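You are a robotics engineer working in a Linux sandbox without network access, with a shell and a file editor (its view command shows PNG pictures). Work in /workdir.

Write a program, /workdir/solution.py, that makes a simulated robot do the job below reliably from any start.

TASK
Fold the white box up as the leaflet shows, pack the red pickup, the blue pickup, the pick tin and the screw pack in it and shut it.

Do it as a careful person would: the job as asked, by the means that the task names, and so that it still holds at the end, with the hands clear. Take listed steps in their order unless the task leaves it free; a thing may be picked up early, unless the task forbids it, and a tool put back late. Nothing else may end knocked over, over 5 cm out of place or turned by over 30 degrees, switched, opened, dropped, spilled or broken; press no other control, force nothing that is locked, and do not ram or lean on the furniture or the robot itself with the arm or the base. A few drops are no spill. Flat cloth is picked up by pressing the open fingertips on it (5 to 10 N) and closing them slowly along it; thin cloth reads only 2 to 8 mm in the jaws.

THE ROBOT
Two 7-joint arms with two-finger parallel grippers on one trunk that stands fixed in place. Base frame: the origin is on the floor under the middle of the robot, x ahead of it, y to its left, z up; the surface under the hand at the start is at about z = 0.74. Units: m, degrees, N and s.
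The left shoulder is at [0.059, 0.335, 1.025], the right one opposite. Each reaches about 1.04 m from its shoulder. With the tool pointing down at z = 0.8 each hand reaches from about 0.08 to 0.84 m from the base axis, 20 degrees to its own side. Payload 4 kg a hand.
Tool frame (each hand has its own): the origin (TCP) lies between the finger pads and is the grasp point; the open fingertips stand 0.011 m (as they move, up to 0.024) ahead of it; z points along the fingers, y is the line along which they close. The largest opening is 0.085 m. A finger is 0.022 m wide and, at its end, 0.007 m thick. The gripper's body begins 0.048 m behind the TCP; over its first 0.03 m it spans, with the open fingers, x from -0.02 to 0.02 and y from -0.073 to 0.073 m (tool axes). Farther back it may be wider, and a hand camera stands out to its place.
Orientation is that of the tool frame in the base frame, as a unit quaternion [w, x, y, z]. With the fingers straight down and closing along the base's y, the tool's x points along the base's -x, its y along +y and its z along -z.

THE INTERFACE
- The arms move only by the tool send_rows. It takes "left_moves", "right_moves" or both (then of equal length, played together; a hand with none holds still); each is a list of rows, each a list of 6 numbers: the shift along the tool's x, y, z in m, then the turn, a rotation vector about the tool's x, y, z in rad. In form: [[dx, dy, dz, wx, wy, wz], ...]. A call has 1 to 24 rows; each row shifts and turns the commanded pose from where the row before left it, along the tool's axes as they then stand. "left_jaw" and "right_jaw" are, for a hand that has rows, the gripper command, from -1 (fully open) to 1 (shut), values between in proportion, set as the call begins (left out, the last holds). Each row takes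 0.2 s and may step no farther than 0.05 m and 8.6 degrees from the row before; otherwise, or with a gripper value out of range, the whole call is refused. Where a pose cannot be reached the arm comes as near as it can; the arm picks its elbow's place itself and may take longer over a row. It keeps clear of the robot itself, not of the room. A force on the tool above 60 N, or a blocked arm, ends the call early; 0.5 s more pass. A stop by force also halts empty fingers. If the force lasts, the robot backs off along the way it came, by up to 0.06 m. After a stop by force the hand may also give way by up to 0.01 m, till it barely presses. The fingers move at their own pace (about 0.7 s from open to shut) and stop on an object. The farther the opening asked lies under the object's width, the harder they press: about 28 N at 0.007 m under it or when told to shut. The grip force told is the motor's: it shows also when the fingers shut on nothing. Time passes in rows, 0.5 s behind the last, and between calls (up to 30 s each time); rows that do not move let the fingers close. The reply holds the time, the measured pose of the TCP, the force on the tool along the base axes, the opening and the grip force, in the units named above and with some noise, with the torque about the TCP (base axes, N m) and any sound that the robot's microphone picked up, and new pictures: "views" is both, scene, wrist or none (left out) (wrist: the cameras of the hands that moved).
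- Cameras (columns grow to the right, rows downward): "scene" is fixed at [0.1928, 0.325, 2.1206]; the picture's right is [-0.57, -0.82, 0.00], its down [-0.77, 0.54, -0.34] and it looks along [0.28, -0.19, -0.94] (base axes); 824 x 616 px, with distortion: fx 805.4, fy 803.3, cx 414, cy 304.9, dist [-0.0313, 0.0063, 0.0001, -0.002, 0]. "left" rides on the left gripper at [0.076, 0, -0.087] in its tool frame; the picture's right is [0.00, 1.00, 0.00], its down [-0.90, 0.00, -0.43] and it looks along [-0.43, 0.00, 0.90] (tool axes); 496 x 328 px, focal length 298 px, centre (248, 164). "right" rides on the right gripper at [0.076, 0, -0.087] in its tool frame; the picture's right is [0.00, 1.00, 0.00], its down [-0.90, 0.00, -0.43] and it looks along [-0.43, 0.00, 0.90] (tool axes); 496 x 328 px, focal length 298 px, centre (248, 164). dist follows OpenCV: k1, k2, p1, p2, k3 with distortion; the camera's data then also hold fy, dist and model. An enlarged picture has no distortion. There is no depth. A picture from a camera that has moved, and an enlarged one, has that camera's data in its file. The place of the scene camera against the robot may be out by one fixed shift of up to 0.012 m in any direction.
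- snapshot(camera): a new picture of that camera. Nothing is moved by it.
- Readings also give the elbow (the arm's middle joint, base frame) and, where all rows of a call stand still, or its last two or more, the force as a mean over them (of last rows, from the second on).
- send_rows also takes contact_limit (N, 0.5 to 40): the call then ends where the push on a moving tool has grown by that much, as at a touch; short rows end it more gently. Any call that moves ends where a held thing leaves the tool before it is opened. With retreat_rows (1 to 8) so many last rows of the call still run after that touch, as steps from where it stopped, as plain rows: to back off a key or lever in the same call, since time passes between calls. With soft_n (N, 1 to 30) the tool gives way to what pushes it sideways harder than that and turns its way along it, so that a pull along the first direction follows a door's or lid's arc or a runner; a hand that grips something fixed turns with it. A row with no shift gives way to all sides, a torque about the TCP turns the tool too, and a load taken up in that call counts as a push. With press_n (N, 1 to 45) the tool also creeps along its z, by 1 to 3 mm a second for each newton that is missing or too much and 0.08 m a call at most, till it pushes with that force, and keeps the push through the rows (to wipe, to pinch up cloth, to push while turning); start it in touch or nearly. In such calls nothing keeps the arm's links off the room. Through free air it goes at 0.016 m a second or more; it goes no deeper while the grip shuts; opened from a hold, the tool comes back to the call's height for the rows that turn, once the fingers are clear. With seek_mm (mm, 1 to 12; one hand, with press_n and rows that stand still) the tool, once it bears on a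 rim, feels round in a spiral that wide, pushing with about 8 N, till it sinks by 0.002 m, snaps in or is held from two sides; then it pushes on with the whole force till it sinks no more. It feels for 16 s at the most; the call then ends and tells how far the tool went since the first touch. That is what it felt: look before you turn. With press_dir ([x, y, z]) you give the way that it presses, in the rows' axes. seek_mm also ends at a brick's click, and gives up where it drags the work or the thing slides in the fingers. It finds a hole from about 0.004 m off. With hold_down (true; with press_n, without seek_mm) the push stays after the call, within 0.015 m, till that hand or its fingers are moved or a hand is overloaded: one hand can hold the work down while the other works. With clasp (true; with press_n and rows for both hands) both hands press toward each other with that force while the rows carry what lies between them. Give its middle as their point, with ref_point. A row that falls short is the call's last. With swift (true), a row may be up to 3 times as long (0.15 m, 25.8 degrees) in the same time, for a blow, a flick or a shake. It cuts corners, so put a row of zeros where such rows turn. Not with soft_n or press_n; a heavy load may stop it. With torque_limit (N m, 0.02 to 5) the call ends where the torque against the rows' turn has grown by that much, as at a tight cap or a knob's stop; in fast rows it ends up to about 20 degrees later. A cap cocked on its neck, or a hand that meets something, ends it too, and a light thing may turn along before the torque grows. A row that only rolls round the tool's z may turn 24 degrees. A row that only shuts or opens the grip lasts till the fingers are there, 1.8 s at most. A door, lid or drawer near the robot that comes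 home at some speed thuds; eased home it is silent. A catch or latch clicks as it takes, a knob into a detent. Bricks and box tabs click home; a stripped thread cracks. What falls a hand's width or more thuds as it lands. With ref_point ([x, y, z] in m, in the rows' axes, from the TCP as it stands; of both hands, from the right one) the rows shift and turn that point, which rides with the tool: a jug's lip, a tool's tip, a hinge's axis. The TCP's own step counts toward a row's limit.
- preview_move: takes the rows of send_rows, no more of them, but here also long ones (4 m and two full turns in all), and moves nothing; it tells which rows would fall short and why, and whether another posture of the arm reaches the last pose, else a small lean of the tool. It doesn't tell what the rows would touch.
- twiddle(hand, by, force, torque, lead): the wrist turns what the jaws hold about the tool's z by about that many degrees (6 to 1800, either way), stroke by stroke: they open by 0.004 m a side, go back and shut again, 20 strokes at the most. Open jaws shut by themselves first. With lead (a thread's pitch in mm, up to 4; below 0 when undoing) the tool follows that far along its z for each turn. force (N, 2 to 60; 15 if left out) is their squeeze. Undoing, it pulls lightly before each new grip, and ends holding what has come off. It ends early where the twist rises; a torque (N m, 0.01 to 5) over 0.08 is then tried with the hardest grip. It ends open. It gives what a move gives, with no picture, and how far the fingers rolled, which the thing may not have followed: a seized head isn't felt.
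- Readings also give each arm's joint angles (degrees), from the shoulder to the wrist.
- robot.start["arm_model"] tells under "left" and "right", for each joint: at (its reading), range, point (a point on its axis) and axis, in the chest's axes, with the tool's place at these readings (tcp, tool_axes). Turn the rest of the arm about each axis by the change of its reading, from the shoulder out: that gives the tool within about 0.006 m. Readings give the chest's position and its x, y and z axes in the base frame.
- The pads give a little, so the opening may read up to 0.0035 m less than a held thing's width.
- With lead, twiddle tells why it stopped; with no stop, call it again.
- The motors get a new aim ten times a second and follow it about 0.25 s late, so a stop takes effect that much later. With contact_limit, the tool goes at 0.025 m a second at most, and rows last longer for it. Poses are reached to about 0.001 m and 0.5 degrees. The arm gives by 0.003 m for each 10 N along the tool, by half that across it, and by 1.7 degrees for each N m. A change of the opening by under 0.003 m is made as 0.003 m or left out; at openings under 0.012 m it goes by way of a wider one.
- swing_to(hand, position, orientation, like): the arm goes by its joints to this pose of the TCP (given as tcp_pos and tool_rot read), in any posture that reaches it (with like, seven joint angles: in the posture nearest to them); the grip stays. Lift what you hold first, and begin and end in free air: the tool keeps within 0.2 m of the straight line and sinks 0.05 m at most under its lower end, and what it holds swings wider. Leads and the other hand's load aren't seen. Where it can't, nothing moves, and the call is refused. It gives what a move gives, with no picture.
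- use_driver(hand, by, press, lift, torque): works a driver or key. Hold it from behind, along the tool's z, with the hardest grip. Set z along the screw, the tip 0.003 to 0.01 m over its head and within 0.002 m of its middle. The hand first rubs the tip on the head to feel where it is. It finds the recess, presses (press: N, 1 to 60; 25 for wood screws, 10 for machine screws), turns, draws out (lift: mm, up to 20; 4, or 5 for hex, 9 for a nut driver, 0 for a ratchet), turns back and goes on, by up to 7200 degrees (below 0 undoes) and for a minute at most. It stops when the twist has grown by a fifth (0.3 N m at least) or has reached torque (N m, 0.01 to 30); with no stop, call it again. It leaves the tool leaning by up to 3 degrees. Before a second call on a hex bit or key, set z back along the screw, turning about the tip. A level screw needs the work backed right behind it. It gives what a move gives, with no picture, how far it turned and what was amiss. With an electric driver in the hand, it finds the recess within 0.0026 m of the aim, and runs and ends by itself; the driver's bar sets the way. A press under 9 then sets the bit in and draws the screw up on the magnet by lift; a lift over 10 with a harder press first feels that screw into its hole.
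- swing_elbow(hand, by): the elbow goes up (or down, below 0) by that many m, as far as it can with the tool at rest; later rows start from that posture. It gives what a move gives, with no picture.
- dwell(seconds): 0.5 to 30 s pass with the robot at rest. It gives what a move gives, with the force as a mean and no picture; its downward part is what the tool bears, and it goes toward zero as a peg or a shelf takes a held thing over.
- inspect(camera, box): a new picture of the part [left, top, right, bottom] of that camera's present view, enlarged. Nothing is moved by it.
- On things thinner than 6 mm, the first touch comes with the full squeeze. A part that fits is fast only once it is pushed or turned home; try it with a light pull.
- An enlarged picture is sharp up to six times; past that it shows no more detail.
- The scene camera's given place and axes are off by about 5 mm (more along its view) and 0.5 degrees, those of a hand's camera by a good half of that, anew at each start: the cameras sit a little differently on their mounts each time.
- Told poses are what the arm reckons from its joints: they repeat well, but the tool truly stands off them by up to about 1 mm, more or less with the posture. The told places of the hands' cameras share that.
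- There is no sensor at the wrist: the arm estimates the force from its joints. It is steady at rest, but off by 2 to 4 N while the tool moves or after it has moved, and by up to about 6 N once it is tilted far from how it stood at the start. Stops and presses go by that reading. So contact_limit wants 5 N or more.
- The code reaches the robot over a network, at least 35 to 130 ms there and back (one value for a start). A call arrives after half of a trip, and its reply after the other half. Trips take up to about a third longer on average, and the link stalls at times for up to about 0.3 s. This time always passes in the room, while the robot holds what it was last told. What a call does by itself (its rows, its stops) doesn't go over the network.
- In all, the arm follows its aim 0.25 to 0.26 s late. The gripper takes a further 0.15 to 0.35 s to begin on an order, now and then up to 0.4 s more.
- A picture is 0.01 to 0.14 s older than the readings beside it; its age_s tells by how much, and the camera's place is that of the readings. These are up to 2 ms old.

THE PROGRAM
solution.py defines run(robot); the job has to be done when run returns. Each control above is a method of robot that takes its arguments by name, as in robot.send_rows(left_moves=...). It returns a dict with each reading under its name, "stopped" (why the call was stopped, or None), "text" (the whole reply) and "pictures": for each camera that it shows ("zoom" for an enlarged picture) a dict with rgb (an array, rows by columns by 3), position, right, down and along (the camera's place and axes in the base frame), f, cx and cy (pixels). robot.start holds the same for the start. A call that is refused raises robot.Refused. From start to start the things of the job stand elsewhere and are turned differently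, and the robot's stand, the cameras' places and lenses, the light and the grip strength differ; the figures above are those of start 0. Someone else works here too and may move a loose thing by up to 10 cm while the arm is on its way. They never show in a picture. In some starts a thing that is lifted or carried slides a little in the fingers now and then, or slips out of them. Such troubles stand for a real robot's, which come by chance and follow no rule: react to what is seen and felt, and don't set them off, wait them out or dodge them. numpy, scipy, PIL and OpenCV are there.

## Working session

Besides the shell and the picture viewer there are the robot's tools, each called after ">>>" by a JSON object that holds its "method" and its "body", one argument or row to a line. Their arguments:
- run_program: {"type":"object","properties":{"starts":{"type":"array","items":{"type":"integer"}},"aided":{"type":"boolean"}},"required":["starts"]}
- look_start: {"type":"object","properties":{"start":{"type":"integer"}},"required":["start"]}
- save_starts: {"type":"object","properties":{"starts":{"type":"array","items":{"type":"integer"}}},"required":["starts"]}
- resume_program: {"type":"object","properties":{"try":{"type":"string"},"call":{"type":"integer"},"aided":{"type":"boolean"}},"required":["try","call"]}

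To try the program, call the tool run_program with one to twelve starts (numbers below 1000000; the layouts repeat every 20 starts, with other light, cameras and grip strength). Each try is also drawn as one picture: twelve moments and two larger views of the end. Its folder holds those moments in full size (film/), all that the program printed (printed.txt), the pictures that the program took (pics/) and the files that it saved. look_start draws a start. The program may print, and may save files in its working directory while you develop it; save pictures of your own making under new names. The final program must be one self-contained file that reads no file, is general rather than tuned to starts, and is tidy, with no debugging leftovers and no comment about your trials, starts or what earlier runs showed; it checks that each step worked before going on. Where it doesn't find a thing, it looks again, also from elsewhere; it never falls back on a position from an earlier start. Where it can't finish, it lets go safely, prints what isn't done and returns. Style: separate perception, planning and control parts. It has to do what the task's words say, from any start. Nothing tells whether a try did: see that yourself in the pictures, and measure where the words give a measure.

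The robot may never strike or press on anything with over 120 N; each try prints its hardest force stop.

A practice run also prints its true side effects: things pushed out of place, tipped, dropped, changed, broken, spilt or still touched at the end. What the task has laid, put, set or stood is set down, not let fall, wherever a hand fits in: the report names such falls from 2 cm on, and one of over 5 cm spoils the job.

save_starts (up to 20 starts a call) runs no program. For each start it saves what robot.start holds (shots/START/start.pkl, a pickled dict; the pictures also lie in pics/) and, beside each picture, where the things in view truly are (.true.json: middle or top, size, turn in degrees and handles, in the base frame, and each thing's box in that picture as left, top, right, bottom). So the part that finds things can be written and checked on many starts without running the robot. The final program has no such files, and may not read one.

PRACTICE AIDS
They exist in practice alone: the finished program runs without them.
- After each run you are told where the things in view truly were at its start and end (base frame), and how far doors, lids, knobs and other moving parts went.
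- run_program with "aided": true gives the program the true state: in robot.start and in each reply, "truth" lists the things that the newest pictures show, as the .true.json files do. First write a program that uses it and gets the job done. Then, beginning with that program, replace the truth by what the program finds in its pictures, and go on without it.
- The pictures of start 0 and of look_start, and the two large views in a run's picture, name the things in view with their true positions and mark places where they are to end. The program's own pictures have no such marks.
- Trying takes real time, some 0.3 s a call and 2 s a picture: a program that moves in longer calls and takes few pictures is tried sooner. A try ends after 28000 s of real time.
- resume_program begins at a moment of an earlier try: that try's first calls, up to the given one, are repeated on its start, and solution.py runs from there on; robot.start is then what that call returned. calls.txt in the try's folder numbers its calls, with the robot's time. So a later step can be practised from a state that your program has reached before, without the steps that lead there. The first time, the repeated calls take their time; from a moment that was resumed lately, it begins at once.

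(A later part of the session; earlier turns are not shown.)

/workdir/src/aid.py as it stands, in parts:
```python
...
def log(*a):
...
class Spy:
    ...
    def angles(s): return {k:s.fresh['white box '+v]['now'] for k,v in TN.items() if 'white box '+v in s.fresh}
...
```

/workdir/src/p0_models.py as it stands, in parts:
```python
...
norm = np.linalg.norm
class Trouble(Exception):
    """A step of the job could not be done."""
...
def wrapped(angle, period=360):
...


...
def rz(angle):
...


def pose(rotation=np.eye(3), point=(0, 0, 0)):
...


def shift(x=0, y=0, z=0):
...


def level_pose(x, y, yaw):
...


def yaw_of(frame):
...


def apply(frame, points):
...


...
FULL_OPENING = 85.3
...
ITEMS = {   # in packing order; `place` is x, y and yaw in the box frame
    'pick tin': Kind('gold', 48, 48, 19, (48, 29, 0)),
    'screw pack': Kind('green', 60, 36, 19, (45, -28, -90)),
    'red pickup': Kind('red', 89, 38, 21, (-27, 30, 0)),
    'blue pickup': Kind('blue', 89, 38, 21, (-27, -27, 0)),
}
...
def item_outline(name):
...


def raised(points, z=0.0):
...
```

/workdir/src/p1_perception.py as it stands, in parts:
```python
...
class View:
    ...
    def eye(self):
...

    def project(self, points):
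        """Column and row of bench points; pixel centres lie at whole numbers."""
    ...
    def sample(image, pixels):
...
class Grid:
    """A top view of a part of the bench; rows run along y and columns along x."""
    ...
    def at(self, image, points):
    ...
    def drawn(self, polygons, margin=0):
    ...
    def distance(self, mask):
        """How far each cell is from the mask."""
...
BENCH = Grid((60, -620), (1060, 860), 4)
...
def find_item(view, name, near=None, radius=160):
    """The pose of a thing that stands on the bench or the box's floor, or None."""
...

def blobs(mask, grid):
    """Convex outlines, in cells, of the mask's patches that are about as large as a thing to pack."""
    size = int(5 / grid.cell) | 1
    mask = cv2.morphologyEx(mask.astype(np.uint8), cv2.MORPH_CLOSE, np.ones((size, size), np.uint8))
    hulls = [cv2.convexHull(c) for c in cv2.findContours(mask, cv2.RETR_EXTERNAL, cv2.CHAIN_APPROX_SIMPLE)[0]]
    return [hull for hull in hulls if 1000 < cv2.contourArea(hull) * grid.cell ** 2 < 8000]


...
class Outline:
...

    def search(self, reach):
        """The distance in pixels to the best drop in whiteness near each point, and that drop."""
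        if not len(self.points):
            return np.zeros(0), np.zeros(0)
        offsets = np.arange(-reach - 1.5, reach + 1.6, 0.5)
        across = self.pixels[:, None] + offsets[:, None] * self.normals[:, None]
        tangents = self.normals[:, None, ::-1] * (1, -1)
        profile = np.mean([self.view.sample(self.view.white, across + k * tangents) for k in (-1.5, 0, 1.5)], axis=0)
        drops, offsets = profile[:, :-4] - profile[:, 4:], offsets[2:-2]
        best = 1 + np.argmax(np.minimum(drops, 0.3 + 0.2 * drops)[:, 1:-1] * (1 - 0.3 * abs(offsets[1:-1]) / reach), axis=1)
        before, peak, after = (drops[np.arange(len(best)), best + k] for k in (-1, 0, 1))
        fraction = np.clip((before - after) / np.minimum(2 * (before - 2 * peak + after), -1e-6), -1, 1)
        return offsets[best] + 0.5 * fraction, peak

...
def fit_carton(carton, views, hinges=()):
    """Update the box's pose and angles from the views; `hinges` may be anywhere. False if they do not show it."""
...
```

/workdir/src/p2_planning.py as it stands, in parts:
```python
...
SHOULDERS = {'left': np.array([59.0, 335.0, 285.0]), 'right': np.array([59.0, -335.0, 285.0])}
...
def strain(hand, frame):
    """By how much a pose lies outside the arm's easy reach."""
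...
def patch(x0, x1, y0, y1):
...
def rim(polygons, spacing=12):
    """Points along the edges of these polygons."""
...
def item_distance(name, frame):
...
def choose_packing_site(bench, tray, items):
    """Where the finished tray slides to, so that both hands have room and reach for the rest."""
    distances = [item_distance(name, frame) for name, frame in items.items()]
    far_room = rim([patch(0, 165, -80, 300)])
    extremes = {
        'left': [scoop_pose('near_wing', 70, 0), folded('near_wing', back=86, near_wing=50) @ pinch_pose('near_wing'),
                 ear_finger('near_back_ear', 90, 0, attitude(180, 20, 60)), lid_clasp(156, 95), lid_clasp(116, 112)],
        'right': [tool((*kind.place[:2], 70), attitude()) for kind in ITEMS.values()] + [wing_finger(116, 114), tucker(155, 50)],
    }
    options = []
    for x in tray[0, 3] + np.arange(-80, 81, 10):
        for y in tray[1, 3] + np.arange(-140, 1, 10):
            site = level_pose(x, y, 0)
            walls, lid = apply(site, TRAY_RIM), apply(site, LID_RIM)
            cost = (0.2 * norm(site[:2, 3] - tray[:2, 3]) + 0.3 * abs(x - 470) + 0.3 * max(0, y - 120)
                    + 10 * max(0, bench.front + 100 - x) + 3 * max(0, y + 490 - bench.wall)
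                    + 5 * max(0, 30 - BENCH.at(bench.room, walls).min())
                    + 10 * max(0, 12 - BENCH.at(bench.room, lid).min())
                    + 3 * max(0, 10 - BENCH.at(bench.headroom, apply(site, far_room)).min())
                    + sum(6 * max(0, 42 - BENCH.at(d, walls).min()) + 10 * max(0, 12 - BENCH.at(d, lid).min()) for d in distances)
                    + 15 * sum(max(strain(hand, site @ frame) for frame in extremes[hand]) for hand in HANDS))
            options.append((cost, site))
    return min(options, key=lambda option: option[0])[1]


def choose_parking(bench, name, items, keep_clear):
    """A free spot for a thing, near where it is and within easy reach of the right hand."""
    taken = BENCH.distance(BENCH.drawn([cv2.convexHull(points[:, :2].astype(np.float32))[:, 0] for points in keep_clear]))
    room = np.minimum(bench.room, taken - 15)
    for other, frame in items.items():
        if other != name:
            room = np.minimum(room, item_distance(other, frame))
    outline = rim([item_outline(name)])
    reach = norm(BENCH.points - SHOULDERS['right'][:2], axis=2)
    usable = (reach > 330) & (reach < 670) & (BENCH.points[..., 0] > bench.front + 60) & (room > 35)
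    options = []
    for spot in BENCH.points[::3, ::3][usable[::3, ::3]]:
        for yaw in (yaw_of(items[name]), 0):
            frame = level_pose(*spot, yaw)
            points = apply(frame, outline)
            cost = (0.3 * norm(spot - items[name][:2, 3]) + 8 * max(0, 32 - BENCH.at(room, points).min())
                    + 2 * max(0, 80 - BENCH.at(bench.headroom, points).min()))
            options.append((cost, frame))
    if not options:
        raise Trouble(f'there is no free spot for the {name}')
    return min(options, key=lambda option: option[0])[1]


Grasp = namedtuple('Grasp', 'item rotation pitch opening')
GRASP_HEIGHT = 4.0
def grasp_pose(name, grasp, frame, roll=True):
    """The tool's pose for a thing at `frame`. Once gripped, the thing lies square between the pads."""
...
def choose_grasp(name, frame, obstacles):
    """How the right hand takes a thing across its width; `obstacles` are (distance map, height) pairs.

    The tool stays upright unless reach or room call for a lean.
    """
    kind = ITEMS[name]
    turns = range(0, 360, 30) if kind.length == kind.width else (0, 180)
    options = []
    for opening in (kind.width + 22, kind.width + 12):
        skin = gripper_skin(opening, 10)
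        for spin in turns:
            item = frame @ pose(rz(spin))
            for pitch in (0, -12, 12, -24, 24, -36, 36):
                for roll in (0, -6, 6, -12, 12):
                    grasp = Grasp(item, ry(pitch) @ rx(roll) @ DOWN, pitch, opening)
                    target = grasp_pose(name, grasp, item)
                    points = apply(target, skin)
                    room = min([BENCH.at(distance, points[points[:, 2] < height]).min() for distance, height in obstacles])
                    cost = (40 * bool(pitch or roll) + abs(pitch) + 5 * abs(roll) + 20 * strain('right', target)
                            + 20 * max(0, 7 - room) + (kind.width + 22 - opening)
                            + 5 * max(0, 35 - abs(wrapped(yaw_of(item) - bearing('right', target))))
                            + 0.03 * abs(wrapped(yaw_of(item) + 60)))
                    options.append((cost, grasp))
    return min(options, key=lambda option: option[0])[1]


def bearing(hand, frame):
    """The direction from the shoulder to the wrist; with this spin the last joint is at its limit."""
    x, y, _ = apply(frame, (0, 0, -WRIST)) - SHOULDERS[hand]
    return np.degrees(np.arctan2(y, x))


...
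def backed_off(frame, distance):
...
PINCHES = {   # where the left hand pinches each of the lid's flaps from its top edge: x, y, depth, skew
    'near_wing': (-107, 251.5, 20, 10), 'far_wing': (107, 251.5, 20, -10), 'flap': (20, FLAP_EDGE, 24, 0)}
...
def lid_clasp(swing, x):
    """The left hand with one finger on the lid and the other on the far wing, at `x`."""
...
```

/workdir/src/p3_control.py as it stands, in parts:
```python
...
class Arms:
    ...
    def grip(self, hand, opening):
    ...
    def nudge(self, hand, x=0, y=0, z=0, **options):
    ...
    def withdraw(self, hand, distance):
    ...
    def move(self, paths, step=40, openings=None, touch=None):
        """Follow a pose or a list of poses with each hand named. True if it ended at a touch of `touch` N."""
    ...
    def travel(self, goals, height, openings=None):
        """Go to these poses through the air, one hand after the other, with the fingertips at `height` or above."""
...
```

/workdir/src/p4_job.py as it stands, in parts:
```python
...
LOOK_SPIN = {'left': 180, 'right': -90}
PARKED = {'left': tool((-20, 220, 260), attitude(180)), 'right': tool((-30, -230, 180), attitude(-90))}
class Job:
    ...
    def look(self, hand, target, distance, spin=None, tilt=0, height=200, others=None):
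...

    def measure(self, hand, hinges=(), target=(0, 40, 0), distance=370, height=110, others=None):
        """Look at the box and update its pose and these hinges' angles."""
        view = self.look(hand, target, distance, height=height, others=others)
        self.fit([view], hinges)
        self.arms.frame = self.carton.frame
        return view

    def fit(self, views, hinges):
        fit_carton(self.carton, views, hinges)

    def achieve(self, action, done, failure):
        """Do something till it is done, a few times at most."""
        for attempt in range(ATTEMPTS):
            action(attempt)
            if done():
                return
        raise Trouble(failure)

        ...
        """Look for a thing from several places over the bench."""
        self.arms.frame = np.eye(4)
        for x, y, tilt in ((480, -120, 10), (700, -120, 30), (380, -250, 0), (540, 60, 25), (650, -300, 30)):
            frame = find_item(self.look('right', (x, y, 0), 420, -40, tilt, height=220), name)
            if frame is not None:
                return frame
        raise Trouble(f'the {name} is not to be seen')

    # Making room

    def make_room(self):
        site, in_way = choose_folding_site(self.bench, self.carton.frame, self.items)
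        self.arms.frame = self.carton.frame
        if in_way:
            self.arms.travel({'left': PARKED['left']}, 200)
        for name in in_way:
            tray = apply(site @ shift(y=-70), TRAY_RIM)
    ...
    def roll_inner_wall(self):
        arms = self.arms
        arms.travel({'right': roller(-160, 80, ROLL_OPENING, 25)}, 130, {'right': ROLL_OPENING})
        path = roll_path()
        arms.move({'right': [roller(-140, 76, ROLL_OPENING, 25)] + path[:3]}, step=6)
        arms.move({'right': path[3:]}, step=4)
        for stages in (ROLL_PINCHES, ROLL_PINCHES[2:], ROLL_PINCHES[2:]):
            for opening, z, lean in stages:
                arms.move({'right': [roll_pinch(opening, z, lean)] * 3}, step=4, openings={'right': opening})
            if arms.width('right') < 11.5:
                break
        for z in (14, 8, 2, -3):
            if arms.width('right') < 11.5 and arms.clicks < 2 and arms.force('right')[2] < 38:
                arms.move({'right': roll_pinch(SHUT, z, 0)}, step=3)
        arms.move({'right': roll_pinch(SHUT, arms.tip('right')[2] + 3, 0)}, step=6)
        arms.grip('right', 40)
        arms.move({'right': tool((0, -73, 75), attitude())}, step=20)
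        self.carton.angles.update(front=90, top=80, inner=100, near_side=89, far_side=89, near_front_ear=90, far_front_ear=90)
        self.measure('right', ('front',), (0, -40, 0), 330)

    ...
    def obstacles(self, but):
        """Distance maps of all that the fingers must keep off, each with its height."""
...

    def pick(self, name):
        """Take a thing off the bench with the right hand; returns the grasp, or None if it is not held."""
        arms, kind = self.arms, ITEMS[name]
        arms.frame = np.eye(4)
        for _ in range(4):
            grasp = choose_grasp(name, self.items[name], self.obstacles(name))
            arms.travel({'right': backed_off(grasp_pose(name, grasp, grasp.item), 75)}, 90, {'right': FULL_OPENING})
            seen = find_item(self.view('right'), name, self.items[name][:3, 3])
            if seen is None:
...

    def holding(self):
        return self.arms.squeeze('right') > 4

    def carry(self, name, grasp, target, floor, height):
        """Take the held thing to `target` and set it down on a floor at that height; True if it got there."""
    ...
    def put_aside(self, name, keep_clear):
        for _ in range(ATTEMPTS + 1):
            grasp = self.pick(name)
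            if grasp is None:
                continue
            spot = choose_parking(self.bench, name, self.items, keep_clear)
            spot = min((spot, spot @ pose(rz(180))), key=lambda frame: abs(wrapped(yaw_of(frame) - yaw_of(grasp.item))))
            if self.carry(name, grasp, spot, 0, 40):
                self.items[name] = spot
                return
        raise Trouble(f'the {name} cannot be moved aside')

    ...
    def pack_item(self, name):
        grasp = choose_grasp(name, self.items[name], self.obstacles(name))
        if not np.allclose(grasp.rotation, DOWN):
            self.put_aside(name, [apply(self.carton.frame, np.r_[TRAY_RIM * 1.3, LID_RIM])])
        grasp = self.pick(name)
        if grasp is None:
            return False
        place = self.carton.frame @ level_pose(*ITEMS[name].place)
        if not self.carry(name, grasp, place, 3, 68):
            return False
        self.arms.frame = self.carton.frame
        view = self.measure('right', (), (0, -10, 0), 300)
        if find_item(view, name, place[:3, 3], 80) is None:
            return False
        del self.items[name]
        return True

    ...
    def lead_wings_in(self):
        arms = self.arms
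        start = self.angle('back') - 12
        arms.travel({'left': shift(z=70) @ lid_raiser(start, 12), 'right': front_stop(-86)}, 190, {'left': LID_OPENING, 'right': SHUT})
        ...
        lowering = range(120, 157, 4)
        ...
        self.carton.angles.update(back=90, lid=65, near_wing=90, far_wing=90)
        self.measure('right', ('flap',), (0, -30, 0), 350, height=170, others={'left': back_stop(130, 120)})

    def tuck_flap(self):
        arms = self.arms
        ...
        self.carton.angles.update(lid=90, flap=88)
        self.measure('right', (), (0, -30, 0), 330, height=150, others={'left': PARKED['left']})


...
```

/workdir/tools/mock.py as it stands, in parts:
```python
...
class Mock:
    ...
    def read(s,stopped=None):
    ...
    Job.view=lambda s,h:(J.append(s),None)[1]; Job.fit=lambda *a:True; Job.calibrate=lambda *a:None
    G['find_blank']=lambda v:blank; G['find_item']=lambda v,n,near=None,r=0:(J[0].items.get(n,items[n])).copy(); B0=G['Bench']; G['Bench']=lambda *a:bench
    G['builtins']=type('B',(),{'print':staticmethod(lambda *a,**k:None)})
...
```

```bash
cd /workdir && python3 - <<'E'
p='src/p2_planning.py'; s=open(p).read()
s=s.replace("lid_clasp(156, 95), lid_clasp(116, 112)],","lid_clasp(156, 95), lid_clasp(131, 100), lid_clasp(116, 112)],").replace("bench.front + 100 - x","bench.front + 94 - x")
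old=s[s.index("def choose_parking("):s.index("Grasp = namedtuple")]
new='''def choose_parking(bench, name, grasp, items, keep_clear):
    """A free spot for a held thing, near where it was, where the right hand can take it again upright."""
    taken = BENCH.distance(BENCH.drawn([cv2.convexHull(points[:, :2].astype(np.float32))[:, 0] for points in keep_clear]))
    room = np.minimum(bench.room, taken - 15)
    for other, frame in items.items():
        if other != name:
            room = np.minimum(room, item_distance(other, frame))
    kind = ITEMS[name]
    outline, fingers = rim([item_outline(name)]), rim([patch(-14, 14, -kind.width / 2 - 22, kind.width / 2 + 22)])
    reach = norm(BENCH.points - SHOULDERS['right'][:2], axis=2)
    usable = (reach > 300) & (reach < 680) & (BENCH.points[..., 0] > bench.front + 50) & (room > 28)
    options = []
    for spot in BENCH.points[::3, ::3][usable[::3, ::3]]:
        for swing in (0, -30, 30, -60, 60, -90, 90):
            frame = level_pose(*spot, yaw_of(grasp.item) + swing)
            points, target = apply(frame, outline), grasp_pose(name, grasp, frame, roll=False)
            cost = (0.2 * norm(spot - grasp.item[:2, 3]) + 0.15 * abs(swing) + 8 * max(0, 22 - BENCH.at(room, points).min())
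                    + 8 * max(0, 12 - BENCH.at(room, apply(frame, fingers)).min())
                    + 2 * max(0, 70 - BENCH.at(bench.headroom, points).min())
                    + 10 * strain('right', shift(z=40) @ target) + wrist_cost(frame, target))
            options.append((cost, frame))
    if not options:
        raise Trouble(f'there is no free spot for the {name}')
    return min(options, key=lambda option: option[0])[1]


'''
s=s.replace(old,new)
s=s.replace("""20 * strain('right', target)
                            + 20 * max(0, 7 - room) + (kind.width + 22 - opening)
                            + 5 * max(0, 35 - abs(wrapped(yaw_of(item) - bearing('right', target))))
                            + 0.03 * abs(wrapped(yaw_of(item) + 60)))""","""20 * strain('right', shift(z=35) @ target)
                            + 20 * max(0, 7 - room) + (kind.width + 22 - opening) + wrist_cost(item, target))""")
s=s.replace('''def bearing(hand''','''def wrist_cost(item, target):
    """How much to avoid a grasp because it winds the right wrist up."""
    return 5 * max(0, 35 - abs(wrapped(yaw_of(item) - bearing('right', target)))) + 0.03 * abs(wrapped(yaw_of(item) + 60))


def bearing(hand''')
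open(p,'w').write(s)

p='src/p1_perception.py'; s=open(p).read()
s=s.replace("def blobs(mask",'''def shows_in_box(view, name, box):
    """Whether the view shows a good part of a thing's colour inside the open box, however it lies."""
    kind = ITEMS[name]
    points = apply(box, raised(Grid((-78, -58), (78, 66), 2).points, 15))
    mask = np.maximum(view.masks['gold'], view.masks['wood']) if kind.colour == 'gold' else view.masks[kind.colour]
    return view.sample(mask * view.clear, view.project(points)).sum() * 2 ** 2 > 0.2 * kind.length * kind.width


def blobs(mask''')
open(p,'w').write(s)

p='src/p4_job.py'; s=open(p).read()
old=s[s.index("    def measure(self"):s.index("    def achieve(")]
new='''    def measure(self, hand, hinges=(), target=(0, 40, 0), distance=370, height=110, others=None):
        """Look at the box, from farther off if need be, and update its pose and these hinges' angles."""
        for farther, spin in ((0, 0), (70, 25), (110, -25)):
            view = self.look(hand, target, distance + farther, LOOK_SPIN[hand] + spin, height=height, others=others)
            if self.fit([view], hinges):
                self.arms.frame = self.carton.frame
                return view
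        raise Trouble('the box cannot be made out')

    def fit(self, views, hinges):
        return fit_carton(self.carton, views, hinges)

'''
s=s.replace(old,new)
s=s.replace("self.measure('right', ('front',), (0, -40, 0), 330)","self.measure('right', ('front',) if arms.clicks < 2 else (), (0, -40, 0), 330)")
old=s[s.index("    def pick(self"):s.index("    def holding(")]
new='''    def sight(self, name):
        """Find a thing afresh, and end with the right hand over it."""
        arms = self.arms
        arms.frame = np.eye(4)
        seen_from_afar = False
        for _ in range(4):
            grasp = choose_grasp(name, self.items[name], self.obstacles(name))
            arms.travel({'right': backed_off(grasp_pose(name, grasp, grasp.item), 75)}, 90, {'right': FULL_OPENING})
            expected = self.items[name][:3, 3]
            seen = find_item(self.view('right'), name, expected)
            if seen is None and seen_from_afar:
                return
            seen_from_afar = seen is None
            self.items[name] = self.search(name, expected) if seen is None else seen
            if seen is not None and norm(seen[:3, 3] - expected) < 15:
                return
        raise Trouble(f'the {name} is not where it was seen')

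    def pick(self, name):
        """Take a thing off the bench with the right hand; returns the grasp, or None if it is not held."""
        arms, kind = self.arms, ITEMS[name]
        self.sight(name)
        grasp = choose_grasp(name, self.items[name], self.obstacles(name))
        target = grasp_pose(name, grasp, grasp.item)
        arms.travel({'right': backed_off(target, 28)}, 30, {'right': grasp.opening})
        if not arms.move({'right': target}, step=5, touch=8):
            arms.grip('right', kind.width - 5)
            arms.nudge('right', z=32, step=10)
            if self.holding():
                self.held = name, grasp
                return grasp
        arms.grip('right', grasp.opening)
        arms.withdraw('right', 50)
        return None

'''
s=s.replace(old,new)
old=s[s.index("    def search(self"):s.index("    # Making room")]
new='''    def search(self, name, near=None):
        """Look for a thing from several places, first around where it is expected."""
        self.arms.frame = np.eye(4)
        stations = [((x, y, 0), 420, -40, tilt) for x, y, tilt in
                    ((480, -120, 10), (700, -120, 30), (380, -250, 0), (540, 60, 25), (650, -300, 30))]
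        if near is not None:
            tilt = np.clip((near[0] - 400) / 12, 0, 30)
            stations[:0] = [(near, 300, -20, tilt + 10), (near, 340, -70, tilt)]
        for station in stations:
            view = self.look('right', *station, height=200)
            frame = find_item(view, name)
            if frame is not None:
                closer = find_item(view, name, frame[:3, 3], 80)
                return frame if closer is None else closer
        raise Trouble(f'the {name} is not to be seen')

'''
s=s.replace(old,new)
s=s.replace("""            spot = choose_parking(self.bench, name, self.items, keep_clear)
            spot = min((spot, spot @ pose(rz(180))), key=lambda frame: abs(wrapped(yaw_of(frame) - yaw_of(grasp.item))))
""","""            spot = choose_parking(self.bench, name, grasp, self.items, keep_clear)
""")
s=s.replace("""        if not self.carry(name, grasp, place, 3, 68):
            return False
        self.arms.frame""","""        self.carry(name, grasp, place, 3, 68)
        self.arms.frame""").replace("if find_item(view, name, place[:3, 3], 80) is None:","if not shows_in_box(view, name, self.carton.frame):")
s=s.replace("""        self.measure('right', (), (0, -30, 0), 330, height=150, others={'left': PARKED['left']})
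""","""        self.measure('right', ('lid', *PINCHES), (0, -30, 0), 330, height=150, others={'left': PARKED['left']})
        self.look('right', (0, -60, 30), 300, -90, 40, height=150)
        self.look('right', (-60, -20, 30), 300, -20, 40, height=150)
""")
s=s.replace("self.measure('right', ('flap',), (0, -30, 0), 350,","self.measure('right', ('lid', *PINCHES), (0, -30, 0), 350,")
open(p,'w').write(s)
E
./mk && (python3 tools/mock.py 2 0 4 5 6 > /tmp/m1.txt 2>&1 & python3 tools/mock.py 8 11 13 15 > /tmp/m2.txt 2>&1; wait); cat /tmp/m1.txt /tmp/m2.txt | cut -c1-620
```

```text
2 t=432 folding [502 155 0] [] from [502 145 -2]  ; packing [472 115 0] ; FAIL 7 AttributeError("'NoneType' object has no attribute 'masks'") [('pack', 1709), ('pack_item', 1725)] ; Traceback (most recent call last):
  File "<string>", line 1898, in run
  File "<string>", line 1709, in pack
  File "<string>", line 1725, in pack_item
  File "<string>", line 451, in shows_in_box
AttributeError: 'NoneType' object has no attribute 'masks'
 {} {'fold_side:1480': 4}
0 t=450 folding [526 211 0] ['blue pickup'] from [558 231 -12]  ; parking [636 -44 -60] ; packing [476 121 0] ; FAIL 7 AttributeError("'NoneType' object has no attribute 'masks'") [('pack', 1709), ('pack_item', 1725)] ; Traceback (most recent call last):
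  File "<string>", line 1898, in run
  File "<string>", line 1709, in pack
  File "<string>", line 1725, in pack_item
  File "<string>", line 451, in shows_in_box
AttributeError: 'NoneType' object has no attribute 'masks'
 {} 
4 t=431 folding [410 67 0] [] from [397 57 -8]  ; packing [450 67 0] ; FAIL 7 AttributeError("'NoneType' object has no attribute 'masks'") [('pack', 1709), ('pack_item', 1725)] ; Traceback (most recent call last):
  File "<string>", line 1898, in run
  File "<string>", line 1709, in pack
  File "<string>", line 1725, in pack_item
  File "<string>", line 451, in shows_in_box
AttributeError: 'NoneType' object has no attribute 'masks'
 {} 
5 t=466 folding [554 184 0] ['screw pack', 'red pickup'] from [530 274 0]  ; parking [480 -80 -116] ; parking [492 -188 -81] ; packing [504 124 0] ; FAIL 7 AttributeError("'NoneType' object has no attribute 'masks'") [('pack', 1709), ('pack_item', 1725)] ; Traceback (most recent call last):
  File "<string>", line 1898, in run
  File "<string>", line 1709, in pack
  File "<string>", line 1725, in pack_item
  File "<string>", line 451, in shows_in_box
AttributeError: 'NoneType' object has no attribute 'masks'
 {} 
6 t=430 folding [386 258 0] [] from [358 238 -27]  ; packing [396 208 0] ; FAIL 7 AttributeError("'NoneType' object has no attribute 'masks'") [('pack', 1709), ('pack_item', 1725)] ; Traceback (most recent call last):
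  File "<string>", line 1898, in run
  File "<string>", line 1709, in pack
  File "<string>", line 1725, in pack_item
  File "<string>", line 451, in shows_in_box
AttributeError: 'NoneType' object has no attribute 'masks'
 {} 
8 t=454 folding [534 202 0] ['blue pickup'] from [580 282 2]  ; parking [636 -56 -14] ; packing [474 122 0] ; FAIL 7 AttributeError("'NoneType' object has no attribute 'masks'") [('pack', 1709), ('pack_item', 1725)] ; Traceback (most recent call last):
  File "<string>", line 1898, in run
  File "<string>", line 1709, in pack
  File "<string>", line 1725, in pack_item
  File "<string>", line 451, in shows_in_box
AttributeError: 'NoneType' object has no attribute 'masks'
 {} {'fold_side:1480': 4}
11 t=449 folding [570 100 0] [] from [569 100 -22]  ; packing [500 100 0] ; parking [732 -248 -30] ; FAIL 7 AttributeError("'NoneType' object has no attribute 'masks'") [('pack', 1709), ('pack_item', 1725)] ; Traceback (most recent call last):
  File "<string>", line 1898, in run
  File "<string>", line 1709, in pack
  File "<string>", line 1725, in pack_item
  File "<string>", line 451, in shows_in_box
AttributeError: 'NoneType' object has no attribute 'masks'
 {} 
13 t=467 folding [510 209 0] ['pick tin', 'blue pickup'] from [521 289 28]  ; parking [588 -44 -60] ; parking [360 -20 -110] ; packing [470 149 0] ; FAIL 7 AttributeError("'NoneType' object has no attribute 'masks'") [('pack', 1709), ('pack_item', 1725)] ; Traceback (most recent call last):
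  File "<string>", line 1898, in run
  File "<string>", line 1709, in pack
  File "<string>", line 1725, in pack_item
  File "<string>", line 451, in shows_in_box
AttributeError: 'NoneType' object has no attribute 'masks'
 {} 
15 t=432 folding [502 185 0] [] from [508 165 19]  ; packing [472 125 0] ; FAIL 7 AttributeError("'NoneType' object has no attribute 'masks'") [('pack', 1709), ('pack_item', 1725)] ; Traceback (most recent call last):
  File "<string>", line 1898, in run
  File "<string>", line 1709, in pack
  File "<string>", line 1725, in pack_item
  File "<string>", line 451, in shows_in_box
AttributeError: 'NoneType' object has no attribute 'masks'
 {} 
```

```bash
cd /workdir && sed -i "s/    G\['find_blank'\]=/    G['shows_in_box']=lambda *a:True; G['find_blank']=/" tools/mock.py && (python3 tools/mock.py 2 0 4 5 6 > /tmp/m1.txt 2>&1 & python3 tools/mock.py 8 11 13 15 > /tmp/m2.txt 2>&1; wait); cat /tmp/m1.txt /tmp/m2.txt | sed 's/.*packing//' | cut -c1-320
```

```text
 [472 115 0] {'tuck_flap:1765r': 731, 'tuck_flap:1766r': 731} {'fold_side:1480': 4, 'tuck_flap:1765': 3}
 [476 121 0] ; parking [708 -140 -122] {'tuck_flap:1765r': 737, 'tuck_flap:1766r': 737} 
 [450 67 0] {} 
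 [504 124 0] {'tuck_flap:1765r': 756, 'tuck_flap:1766r': 756} 
 [396 208 0] ; parking [492 16 -114] {'tuck_flap:1765r': 768, 'tuck_flap:1766r': 768} 
 [474 122 0] ; parking [708 -140 -36] {'tuck_flap:1765r': 737, 'tuck_flap:1766r': 737} {'fold_side:1480': 4, 'tuck_flap:1765': 3}
 [500 100 0] ; parking [732 -248 -30] {'tuck_flap:1765r': 735, 'tuck_flap:1766r': 735} 
 [470 149 0] {'tuck_flap:1765r': 756, 'tuck_flap:1766r': 756} 
 [472 125 0] ; parking [696 -128 -90] {'tuck_flap:1765r': 738, 'tuck_flap:1766r': 738} 
```

```bash
cd /workdir && python3 - <<'E'
p='src/p4_job.py'; s=open(p).read()
s=s.replace("""        self.look('right', (0, -60, 30), 300, -90, 40, height=150)
        self.look('right', (-60, -20, 30), 300, -20, 40, height=150)
""","""        self.look('right', (0, -40, 30), 300, -90, -35, height=150)
""")
open(p,'w').write(s)
E
./mk && python3 tools/mock.py 6 5 | sed 's/.*packing//' | cut -c1-320
```

```text
 [396 208 0] ; parking [492 16 -114] {} {'fold_side:1480': 4}
 [504 124 0] {} 
```

>>> {"method": "run_program", "body": {
  "starts": [2,0,6,13],
  "aided": true
}}

```text
start 2: the program ran to its end; ended at 446 s after 214 calls; force stops 0; side effects: order box is still touched; picture: runs/055_start2/film.png
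truly, at the start (base frame, m): white box middle [0.504, 0.146, 0.741], turned -2.0 degrees; red pickup middle [0.416, -0.113, 0.75], turned 70.0 degrees; white box inside top [0.504, 0.147, 0.743], turned -2.0 degrees; blue pickup middle [0.518, -0.115, 0.75], turned 83.0 degrees; pick tin middle [0.604, -0.086, 0.749], turned -160.0 degrees; screw pack middle [0.676, -0.196, 0.749], turned 71.0 degrees; cream dome knob middle [0.51, -0.275, 0.749], turned 90.0 degrees; white box back wall middle [0.508, 0.246, 0.741], turned to -0.0 degrees (shut 90.0, open 0.0); control pot middle [0.489, -0.341, 0.756], turned -82.0 degrees; cream dome knob middle [0.58, -0.275, 0.749], turned 90.0 degrees; white box left back ear middle [0.397, 0.25, 0.741], turned to 0.0 degrees (shut 90.0, open 0.0); control pot middle [0.559, -0.338, 0.756], turned -102.0 degrees; white box lid middle [0.512, 0.342, 0.741], turned to 0.0 degrees (shut 90.0, open 0.0); white box left lid wing middle [0.412, 0.349, 0.741], turned to 0.0 degrees (shut 90.0, open 0.0); white box left side middle [0.393, 0.15, 0.741], turned to 0.0 degrees (shut 90.0, open 0.0); white box right back ear middle [0.618, 0.241, 0.741], turned to 0.0 degrees (shut 90.0, open 0.0)
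truly, at the end (base frame, m): white box middle [0.508, 0.143, 0.742], turned -3.0 degrees; red pickup middle [0.416, -0.113, 0.75], turned 70.0 degrees; white box inside top [0.508, 0.145, 0.743], turned -3.0 degrees; blue pickup middle [0.518, -0.116, 0.75], turned 83.0 degrees; pick tin middle [0.604, -0.086, 0.749], turned -160.0 degrees; white box back wall middle [0.513, 0.243, 0.741], turned to -0.0 degrees (shut 90.0, open 0.0); white box right back ear middle [0.604, 0.238, 0.765], turned to -0.8 degrees (shut 90.0, open 0.0); white box left back ear middle [0.422, 0.247, 0.765], turned to -1.0 degrees (shut 90.0, open 0.0); white box right side middle [0.599, 0.138, 0.765], turned to 79.8 degrees (shut 90.0, open 0.0); white box left side middle [0.417, 0.147, 0.765], turned to 79.0 degrees (shut 90.0, open 0.0); white box lid middle [0.518, 0.339, 0.741], turned to 0.0 degrees (shut 90.0, open 0.0); white box left lid wing middle [0.418, 0.347, 0.742], turned to 0.0 degrees (shut 90.0, open 0.0); white box right lid wing middle [0.618, 0.337, 0.742], turned to 0.0 degrees (shut 90.0, open 0.0); white box left front ear middle [0.442, 0.067, 0.771], turned to 78.2 degrees (shut 90.0, open 0.0); white box right front ear middle [0.567, 0.061, 0.77], turned to 78.0 degrees (shut 90.0, open 0.0); white box inner wall middle [0.504, 0.052, 0.794], turned to 70.0 degrees (shut 90.0, open 0.0)
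truly, parts that move: white box back wall turns from 90 (shut) to 0 (open) degrees: -0 at the start, -0.1 to 0.3 on the way, -0 at the end; white box left back ear turns from 90 (shut) to 0 (open) degrees: 0 at the start, -3.3 to 0 on the way, -1 at the end; white box lid turns from 90 (shut) to 0 (open) degrees: 0 at the start, 0 to 0 on the way, 0 at the end; white box left lid wing turns from 90 (shut) to 0 (open) degrees: 0 at the start, 0 to 0 on the way, 0 at the end; white box left side turns from 90 (shut) to 0 (open) degrees: 0 at the start, 0 to 136.1 on the way, 79 at the end; white box right back ear turns from 90 (shut) to 0 (open) degrees: 0 at the start, -5.9 to 0 on the way, -0.8 at the end; white box inner wall turns from 90 (shut) to 0 (open) degrees: 0 at the start, 0 to 119.7 on the way, 70 at the end; white box wall top turns from 90 (shut) to 0 (open) degrees: -0 at the start, -0 to 63.5 on the way, 34.9 at the end
FAIL 4 Trouble('the inner wall does not roll over')

start 0: the program ran to its end; ended at 133 s after 93 calls; force stops 0; side effects: none; picture: runs/055_start0/film.png
truly, at the start (base frame, m): white box middle [0.558, 0.232, 0.741], turned -12.0 degrees; red pickup middle [0.457, -0.096, 0.75], turned -103.0 degrees; white box inside top [0.558, 0.233, 0.743], turned -12.0 degrees; blue pickup middle [0.612, -0.009, 0.75], turned -60.0 degrees; pick tin middle [0.552, -0.117, 0.749], turned 26.0 degrees; screw pack middle [0.803, -0.082, 0.749], turned -120.0 degrees; white box left side middle [0.449, 0.255, 0.741], turned to 0.0 degrees (shut 90.0, open 0.0); white box left front ear middle [0.428, 0.154, 0.741], turned to -0.0 degrees (shut 90.0, open 0.0); white box front wall middle [0.537, 0.133,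 0.741], turned to -0.0 degrees (shut 90.0, open 0.0); white box left back ear middle [0.47, 0.353, 0.741], turned to 0.0 degrees (shut 90.0, open 0.0); white box wall top middle [0.531, 0.106, 0.741], turned to -0.0 degrees (shut 90.0, open 0.0); white box back wall middle [0.579, 0.33, 0.741], turned to -0.0 degrees (shut 90.0, open 0.0); white box inner wall middle [0.525, 0.08, 0.741], turned to 0.0 degrees (shut 90.0, open 0.0); white box right side middle [0.666, 0.209, 0.741], turned to 0.0 degrees (shut 90.0, open 0.0); cream dome knob middle [0.51, -0.225, 0.749], turned 90.0 degrees; white box right front ear middle [0.645, 0.109, 0.741], turned to -0.0 degrees (shut 90.0, open 0.0)
truly, at the end (base frame, m): white box middle [0.519, 0.213, 0.742], turned -6.0 degrees; red pickup middle [0.457, -0.096, 0.75], turned -103.0 degrees; white box inside top [0.519, 0.215, 0.743], turned -6.0 degrees; blue pickup middle [0.625, -0.056, 0.75], turned -60.0 degrees; pick tin middle [0.552, -0.117, 0.749], turned 26.0 degrees; screw pack middle [0.803, -0.082, 0.749], turned -120.0 degrees; white box inner wall middle [0.503, 0.059, 0.742], turned to -0.0 degrees (shut 90.0, open 0.0); white box wall top middle [0.506, 0.085, 0.742], turned to -0.0 degrees (shut 90.0, open 0.0); white box front wall middle [0.508, 0.113, 0.742], turned to 0.0 degrees (shut 90.0, open 0.0); white box right front ear middle [0.618, 0.099, 0.742], turned to 0.0 degrees (shut 90.0, open 0.0); white box left front ear middle [0.398, 0.123, 0.742], turned to 0.0 degrees (shut 90.0, open 0.0); white box back wall middle [0.53, 0.313, 0.742], turned to -0.0 degrees (shut 90.0, open 0.0); white box left side middle [0.409, 0.225, 0.742], turned to 0.0 degrees (shut 90.0, open 0.0); white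 box left back ear middle [0.42, 0.324, 0.742], turned to 0.0 degrees (shut 90.0, open 0.0); cream dome knob middle [0.51, -0.225, 0.749], turned 90.0 degrees; white box right side middle [0.629, 0.201, 0.742], turned to 0.0 degrees (shut 90.0, open 0.0)
truly, parts that move: white box left side turns from 90 (shut) to 0 (open) degrees: 0 at the start, 0 to 0 on the way, 0 at the end; white box left front ear turns from 90 (shut) to 0 (open) degrees: -0 at the start, -0 to -0 on the way, 0 at the end; white box front wall turns from 90 (shut) to 0 (open) degrees: -0 at the start, -0 to -0 on the way, 0 at the end; white box left back ear turns from 90 (shut) to 0 (open) degrees: 0 at the start, 0 to 0 on the way, 0 at the end; white box wall top turns from 90 (shut) to 0 (open) degrees: -0 at the start, -0 to -0 on the way, -0 at the end; white box back wall turns from 90 (shut) to 0 (open) degrees: -0 at the start, -0 to -0 on the way, -0 at the end; white box inner wall turns from 90 (shut) to 0 (open) degrees: 0 at the start, 0 to 0 on the way, -0 at the end; white box right side turns from 90 (shut) to 0 (open) degrees: 0 at the start, 0 to 0 on the way, 0 at the end
FAIL 1 Trouble('the blank does not slide')

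start 6: the program ran to its end; ended at 114 s after 78 calls; force stops 0; side effects: none; picture: runs/055_start6/film.png
truly, at the start (base frame, m): white box middle [0.358, 0.239, 0.741], turned -28.0 degrees; red pickup middle [0.265, -0.052, 0.75], turned -155.0 degrees; white box inside top [0.359, 0.241, 0.743], turned -28.0 degrees; blue pickup middle [0.529, 0.086, 0.75], turned 66.0 degrees; pick tin middle [0.461, -0.154, 0.749], turned 137.0 degrees; screw pack middle [0.371, -0.046, 0.749], turned -180.0 degrees; white box right lid wing middle [0.539, 0.369, 0.741], turned to 0.0 degrees (shut 90.0, open 0.0); white box lid middle [0.449, 0.413, 0.741], turned to 0.0 degrees (shut 90.0, open 0.0); white box right back ear middle [0.502, 0.277, 0.741], turned to 0.0 degrees (shut 90.0, open 0.0); white box back wall middle [0.405, 0.328, 0.741], turned to -0.0 degrees (shut 90.0, open 0.0); white box lid flap middle [0.491, 0.494, 0.741], turned to 0.0 degrees (shut 90.0, open 0.0); box leaflet middle [0.69, 0.197, 0.873], turned -90.0 degrees; cream dome knob middle [0.5, -0.225, 0.749], turned 90.0 degrees; white box left lid wing middle [0.361, 0.462, 0.741], turned to 0.0 degrees (shut 90.0, open 0.0); white box right side middle [0.456, 0.188, 0.741], turned to 0.0 degrees (shut 90.0, open 0.0); cream dome knob middle [0.43, -0.225, 0.749], turned 90.0 degrees
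truly, at the end (base frame, m): white box middle [0.38, 0.254, 0.742], turned -22.0 degrees; red pickup middle [0.265, -0.052, 0.75], turned -155.0 degrees; white box inside top [0.38, 0.255, 0.743], turned -22.0 degrees; blue pickup middle [0.529, 0.086, 0.75], turned 66.0 degrees; pick tin middle [0.461, -0.154, 0.749], turned 137.0 degrees; screw pack middle [0.371, -0.046, 0.749], turned -180.0 degrees; white box inner wall middle [0.322, 0.11, 0.742], turned to -0.0 degrees (shut 90.0, open 0.0); white box wall top middle [0.332, 0.135, 0.742], turned to -0.0 degrees (shut 90.0, open 0.0); white box right front ear middle [0.444, 0.117, 0.742], turned to 0.0 degrees (shut 90.0, open 0.0); white box front wall middle [0.342, 0.16, 0.742], turned to 0.0 degrees (shut 90.0, open 0.0); white box left side middle [0.277, 0.295, 0.742], turned to 0.0 degrees (shut 90.0, open 0.0); white box back wall middle [0.417, 0.347, 0.742], turned to -0.0 degrees (shut 90.0, open 0.0); white box left back ear middle [0.315, 0.388, 0.742], turned to 0.0 degrees (shut 90.0, open 0.0); white box left front ear middle [0.239, 0.2, 0.742], turned to 0.0 degrees (shut 90.0, open 0.0); white box right side middle [0.482, 0.212, 0.742], turned to 0.0 degrees (shut 90.0, open 0.0); white box right back ear middle [0.52, 0.306, 0.742], turned to 0.0 degrees (shut 90.0, open 0.0)
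truly, parts that move: white box right lid wing turns from 90 (shut) to 0 (open) degrees: 0 at the start, 0 to 0 on the way, 0 at the end; white box lid turns from 90 (shut) to 0 (open) degrees: 0 at the start, 0 to 0 on the way, -0 at the end; white box right back ear turns from 90 (shut) to 0 (open) degrees: 0 at the start, 0 to 0 on the way, 0 at the end; white box back wall turns from 90 (shut) to 0 (open) degrees: -0 at the start, -0 to -0 on the way, -0 at the end; white box lid flap turns from 90 (shut) to 0 (open) degrees: 0 at the start, 0 to 0 on the way, 0 at the end; white box left lid wing turns from 90 (shut) to 0 (open) degrees: 0 at the start, 0 to 0 on the way, 0 at the end; white box right side turns from 90 (shut) to 0 (open) degrees: 0 at the start, 0 to 0 on the way, 0 at the end; white box right front ear turns from 90 (shut) to 0 (open) degrees: -0 at the start, -0 to -0 on the way, 0 at the end
FAIL 1 Trouble('the blank does not slide')

start 13: the program ran to its end; ended at 155 s after 106 calls; force stops 0; side effects: none; picture: runs/055_start13/film.png
truly, at the start (base frame, m): white box middle [0.521, 0.29, 0.742], turned 28.0 degrees; red pickup middle [0.391, -0.134, 0.75], turned 72.0 degrees; white box inside top [0.52, 0.291, 0.743], turned 28.0 degrees; blue pickup middle [0.369, 0.05, 0.75], turned 69.0 degrees; pick tin middle [0.541, 0.041, 0.749], turned -62.0 degrees; screw pack middle [0.498, -0.083, 0.749], turned -134.0 degrees; white box right side middle [0.618, 0.342, 0.742], turned to 0.0 degrees (shut 90.0, open 0.0); white box front wall middle [0.568, 0.201, 0.742], turned to -0.0 degrees (shut 90.0, open 0.0); white box right front ear middle [0.667, 0.251, 0.742], turned to 0.0 degrees (shut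 90.0, open 0.0); white box back wall middle [0.473, 0.379, 0.741], turned to 0.0 degrees (shut 90.0, open 0.0); white box right back ear middle [0.571, 0.43, 0.741], turned to 0.0 degrees (shut 90.0, open 0.0); box leaflet middle [0.786, 0.241, 0.873], turned -90.0 degrees; white box wall top middle [0.581, 0.177, 0.742], turned to 0.0 degrees (shut 90.0, open 0.0); white box inner wall middle [0.594, 0.153, 0.742], turned to 0.0 degrees (shut 90.0, open 0.0); white box left side middle [0.423, 0.238, 0.742], turned to -0.0 degrees (shut 90.0, open 0.0); white box left front ear middle [0.471, 0.147, 0.742], turned to -0.0 degrees (shut 90.0, open 0.0)
truly, at the end (base frame, m): white box middle [0.516, 0.215, 0.742], turned 9.0 degrees; red pickup middle [0.391, -0.134, 0.75], turned 72.0 degrees; white box inside top [0.516, 0.217, 0.743], turned 9.0 degrees; blue pickup middle [0.36, -0.022, 0.75], turned 69.0 degrees; pick tin middle [0.589, -0.047, 0.75], turned -62.0 degrees; screw pack middle [0.498, -0.083, 0.749], turned -134.0 degrees; white box inner wall middle [0.542, 0.062, 0.742], turned to -0.0 degrees (shut 90.0, open 0.0); white box wall top middle [0.537, 0.089, 0.742], turned to -0.0 degrees (shut 90.0, open 0.0); white box left front ear middle [0.424, 0.096, 0.742], turned to 0.0 degrees (shut 90.0, open 0.0); cream dome knob middle [0.46, -0.175, 0.749], turned 90.0 degrees; white box front wall middle [0.533, 0.116, 0.742], turned to 0.0 degrees (shut 90.0, open 0.0); cream dome knob middle [0.53, -0.175, 0.749], turned 90.0 degrees; white box back wall middle [0.5, 0.315, 0.742], turned to -0.0 degrees (shut 90.0, open 0.0); white box left side middle [0.407, 0.197, 0.742], turned to 0.0 degrees (shut 90.0, open 0.0); cream dome knob middle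 [0.6, -0.175, 0.749], turned 90.0 degrees; white box left back ear middle [0.391, 0.296, 0.742], turned to 0.0 degrees (shut 90.0, open 0.0)
truly, parts that move: white box right side turns from 90 (shut) to 0 (open) degrees: 0 at the start, 0 to 0 on the way, 0 at the end; white box front wall turns from 90 (shut) to 0 (open) degrees: -0 at the start, -0 to -0 on the way, 0 at the end; white box right front ear turns from 90 (shut) to 0 (open) degrees: 0 at the start, 0 to 0 on the way, 0 at the end; white box back wall turns from 90 (shut) to 0 (open) degrees: 0 at the start, 0 to 0 on the way, -0 at the end; white box right back ear turns from 90 (shut) to 0 (open) degrees: 0 at the start, 0 to 0 on the way, 0 at the end; white box wall top turns from 90 (shut) to 0 (open) degrees: 0 at the start, 0 to 0 on the way, -0 at the end; white box inner wall turns from 90 (shut) to 0 (open) degrees: 0 at the start, 0 to 0 on the way, -0 at the end; white box left side turns from 90 (shut) to 0 (open) degrees: -0 at the start, -0 to -0 on the way, 0 at the end
FAIL 1 Trouble('the blank does not slide')
```

```bash
cd /workdir; cat > sm <<'E'
#!/bin/bash
# sm RUN [regex]: summary of all starts of a run
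for d in $(ls -d /workdir/runs/$1_* | sort -V); do echo "== $(basename $d)"; grep -E "${2:-FAIL|END|Error}" $d/log.txt | sed -E 's/ s[0-9]+ J[-0-9,]+//g; s/ E0\.[0-9]+//g; s/  +/ /g' | cut -c1-${3:-220}; done
E
chmod +x sm; ./sm 055
```

```text
== 055_start0
FAIL 1 Trouble('the blank does not slide') [('make_room', 1442)]
END call 93 t=133 real=79 
== 055_start2
FAIL 4 Trouble('the inner wall does not roll over') [('fold_front', 1518)]
END call 214 t=446 real=406 ns=79 fs=80 nfe=78 ffe=78
== 055_start6
FAIL 1 Trouble('the blank does not slide') [('make_room', 1442)]
END call 78 t=114 real=68 
== 055_start13
FAIL 1 Trouble('the blank does not slide') [('make_room', 1442)]
END call 106 t=155 real=91 
```

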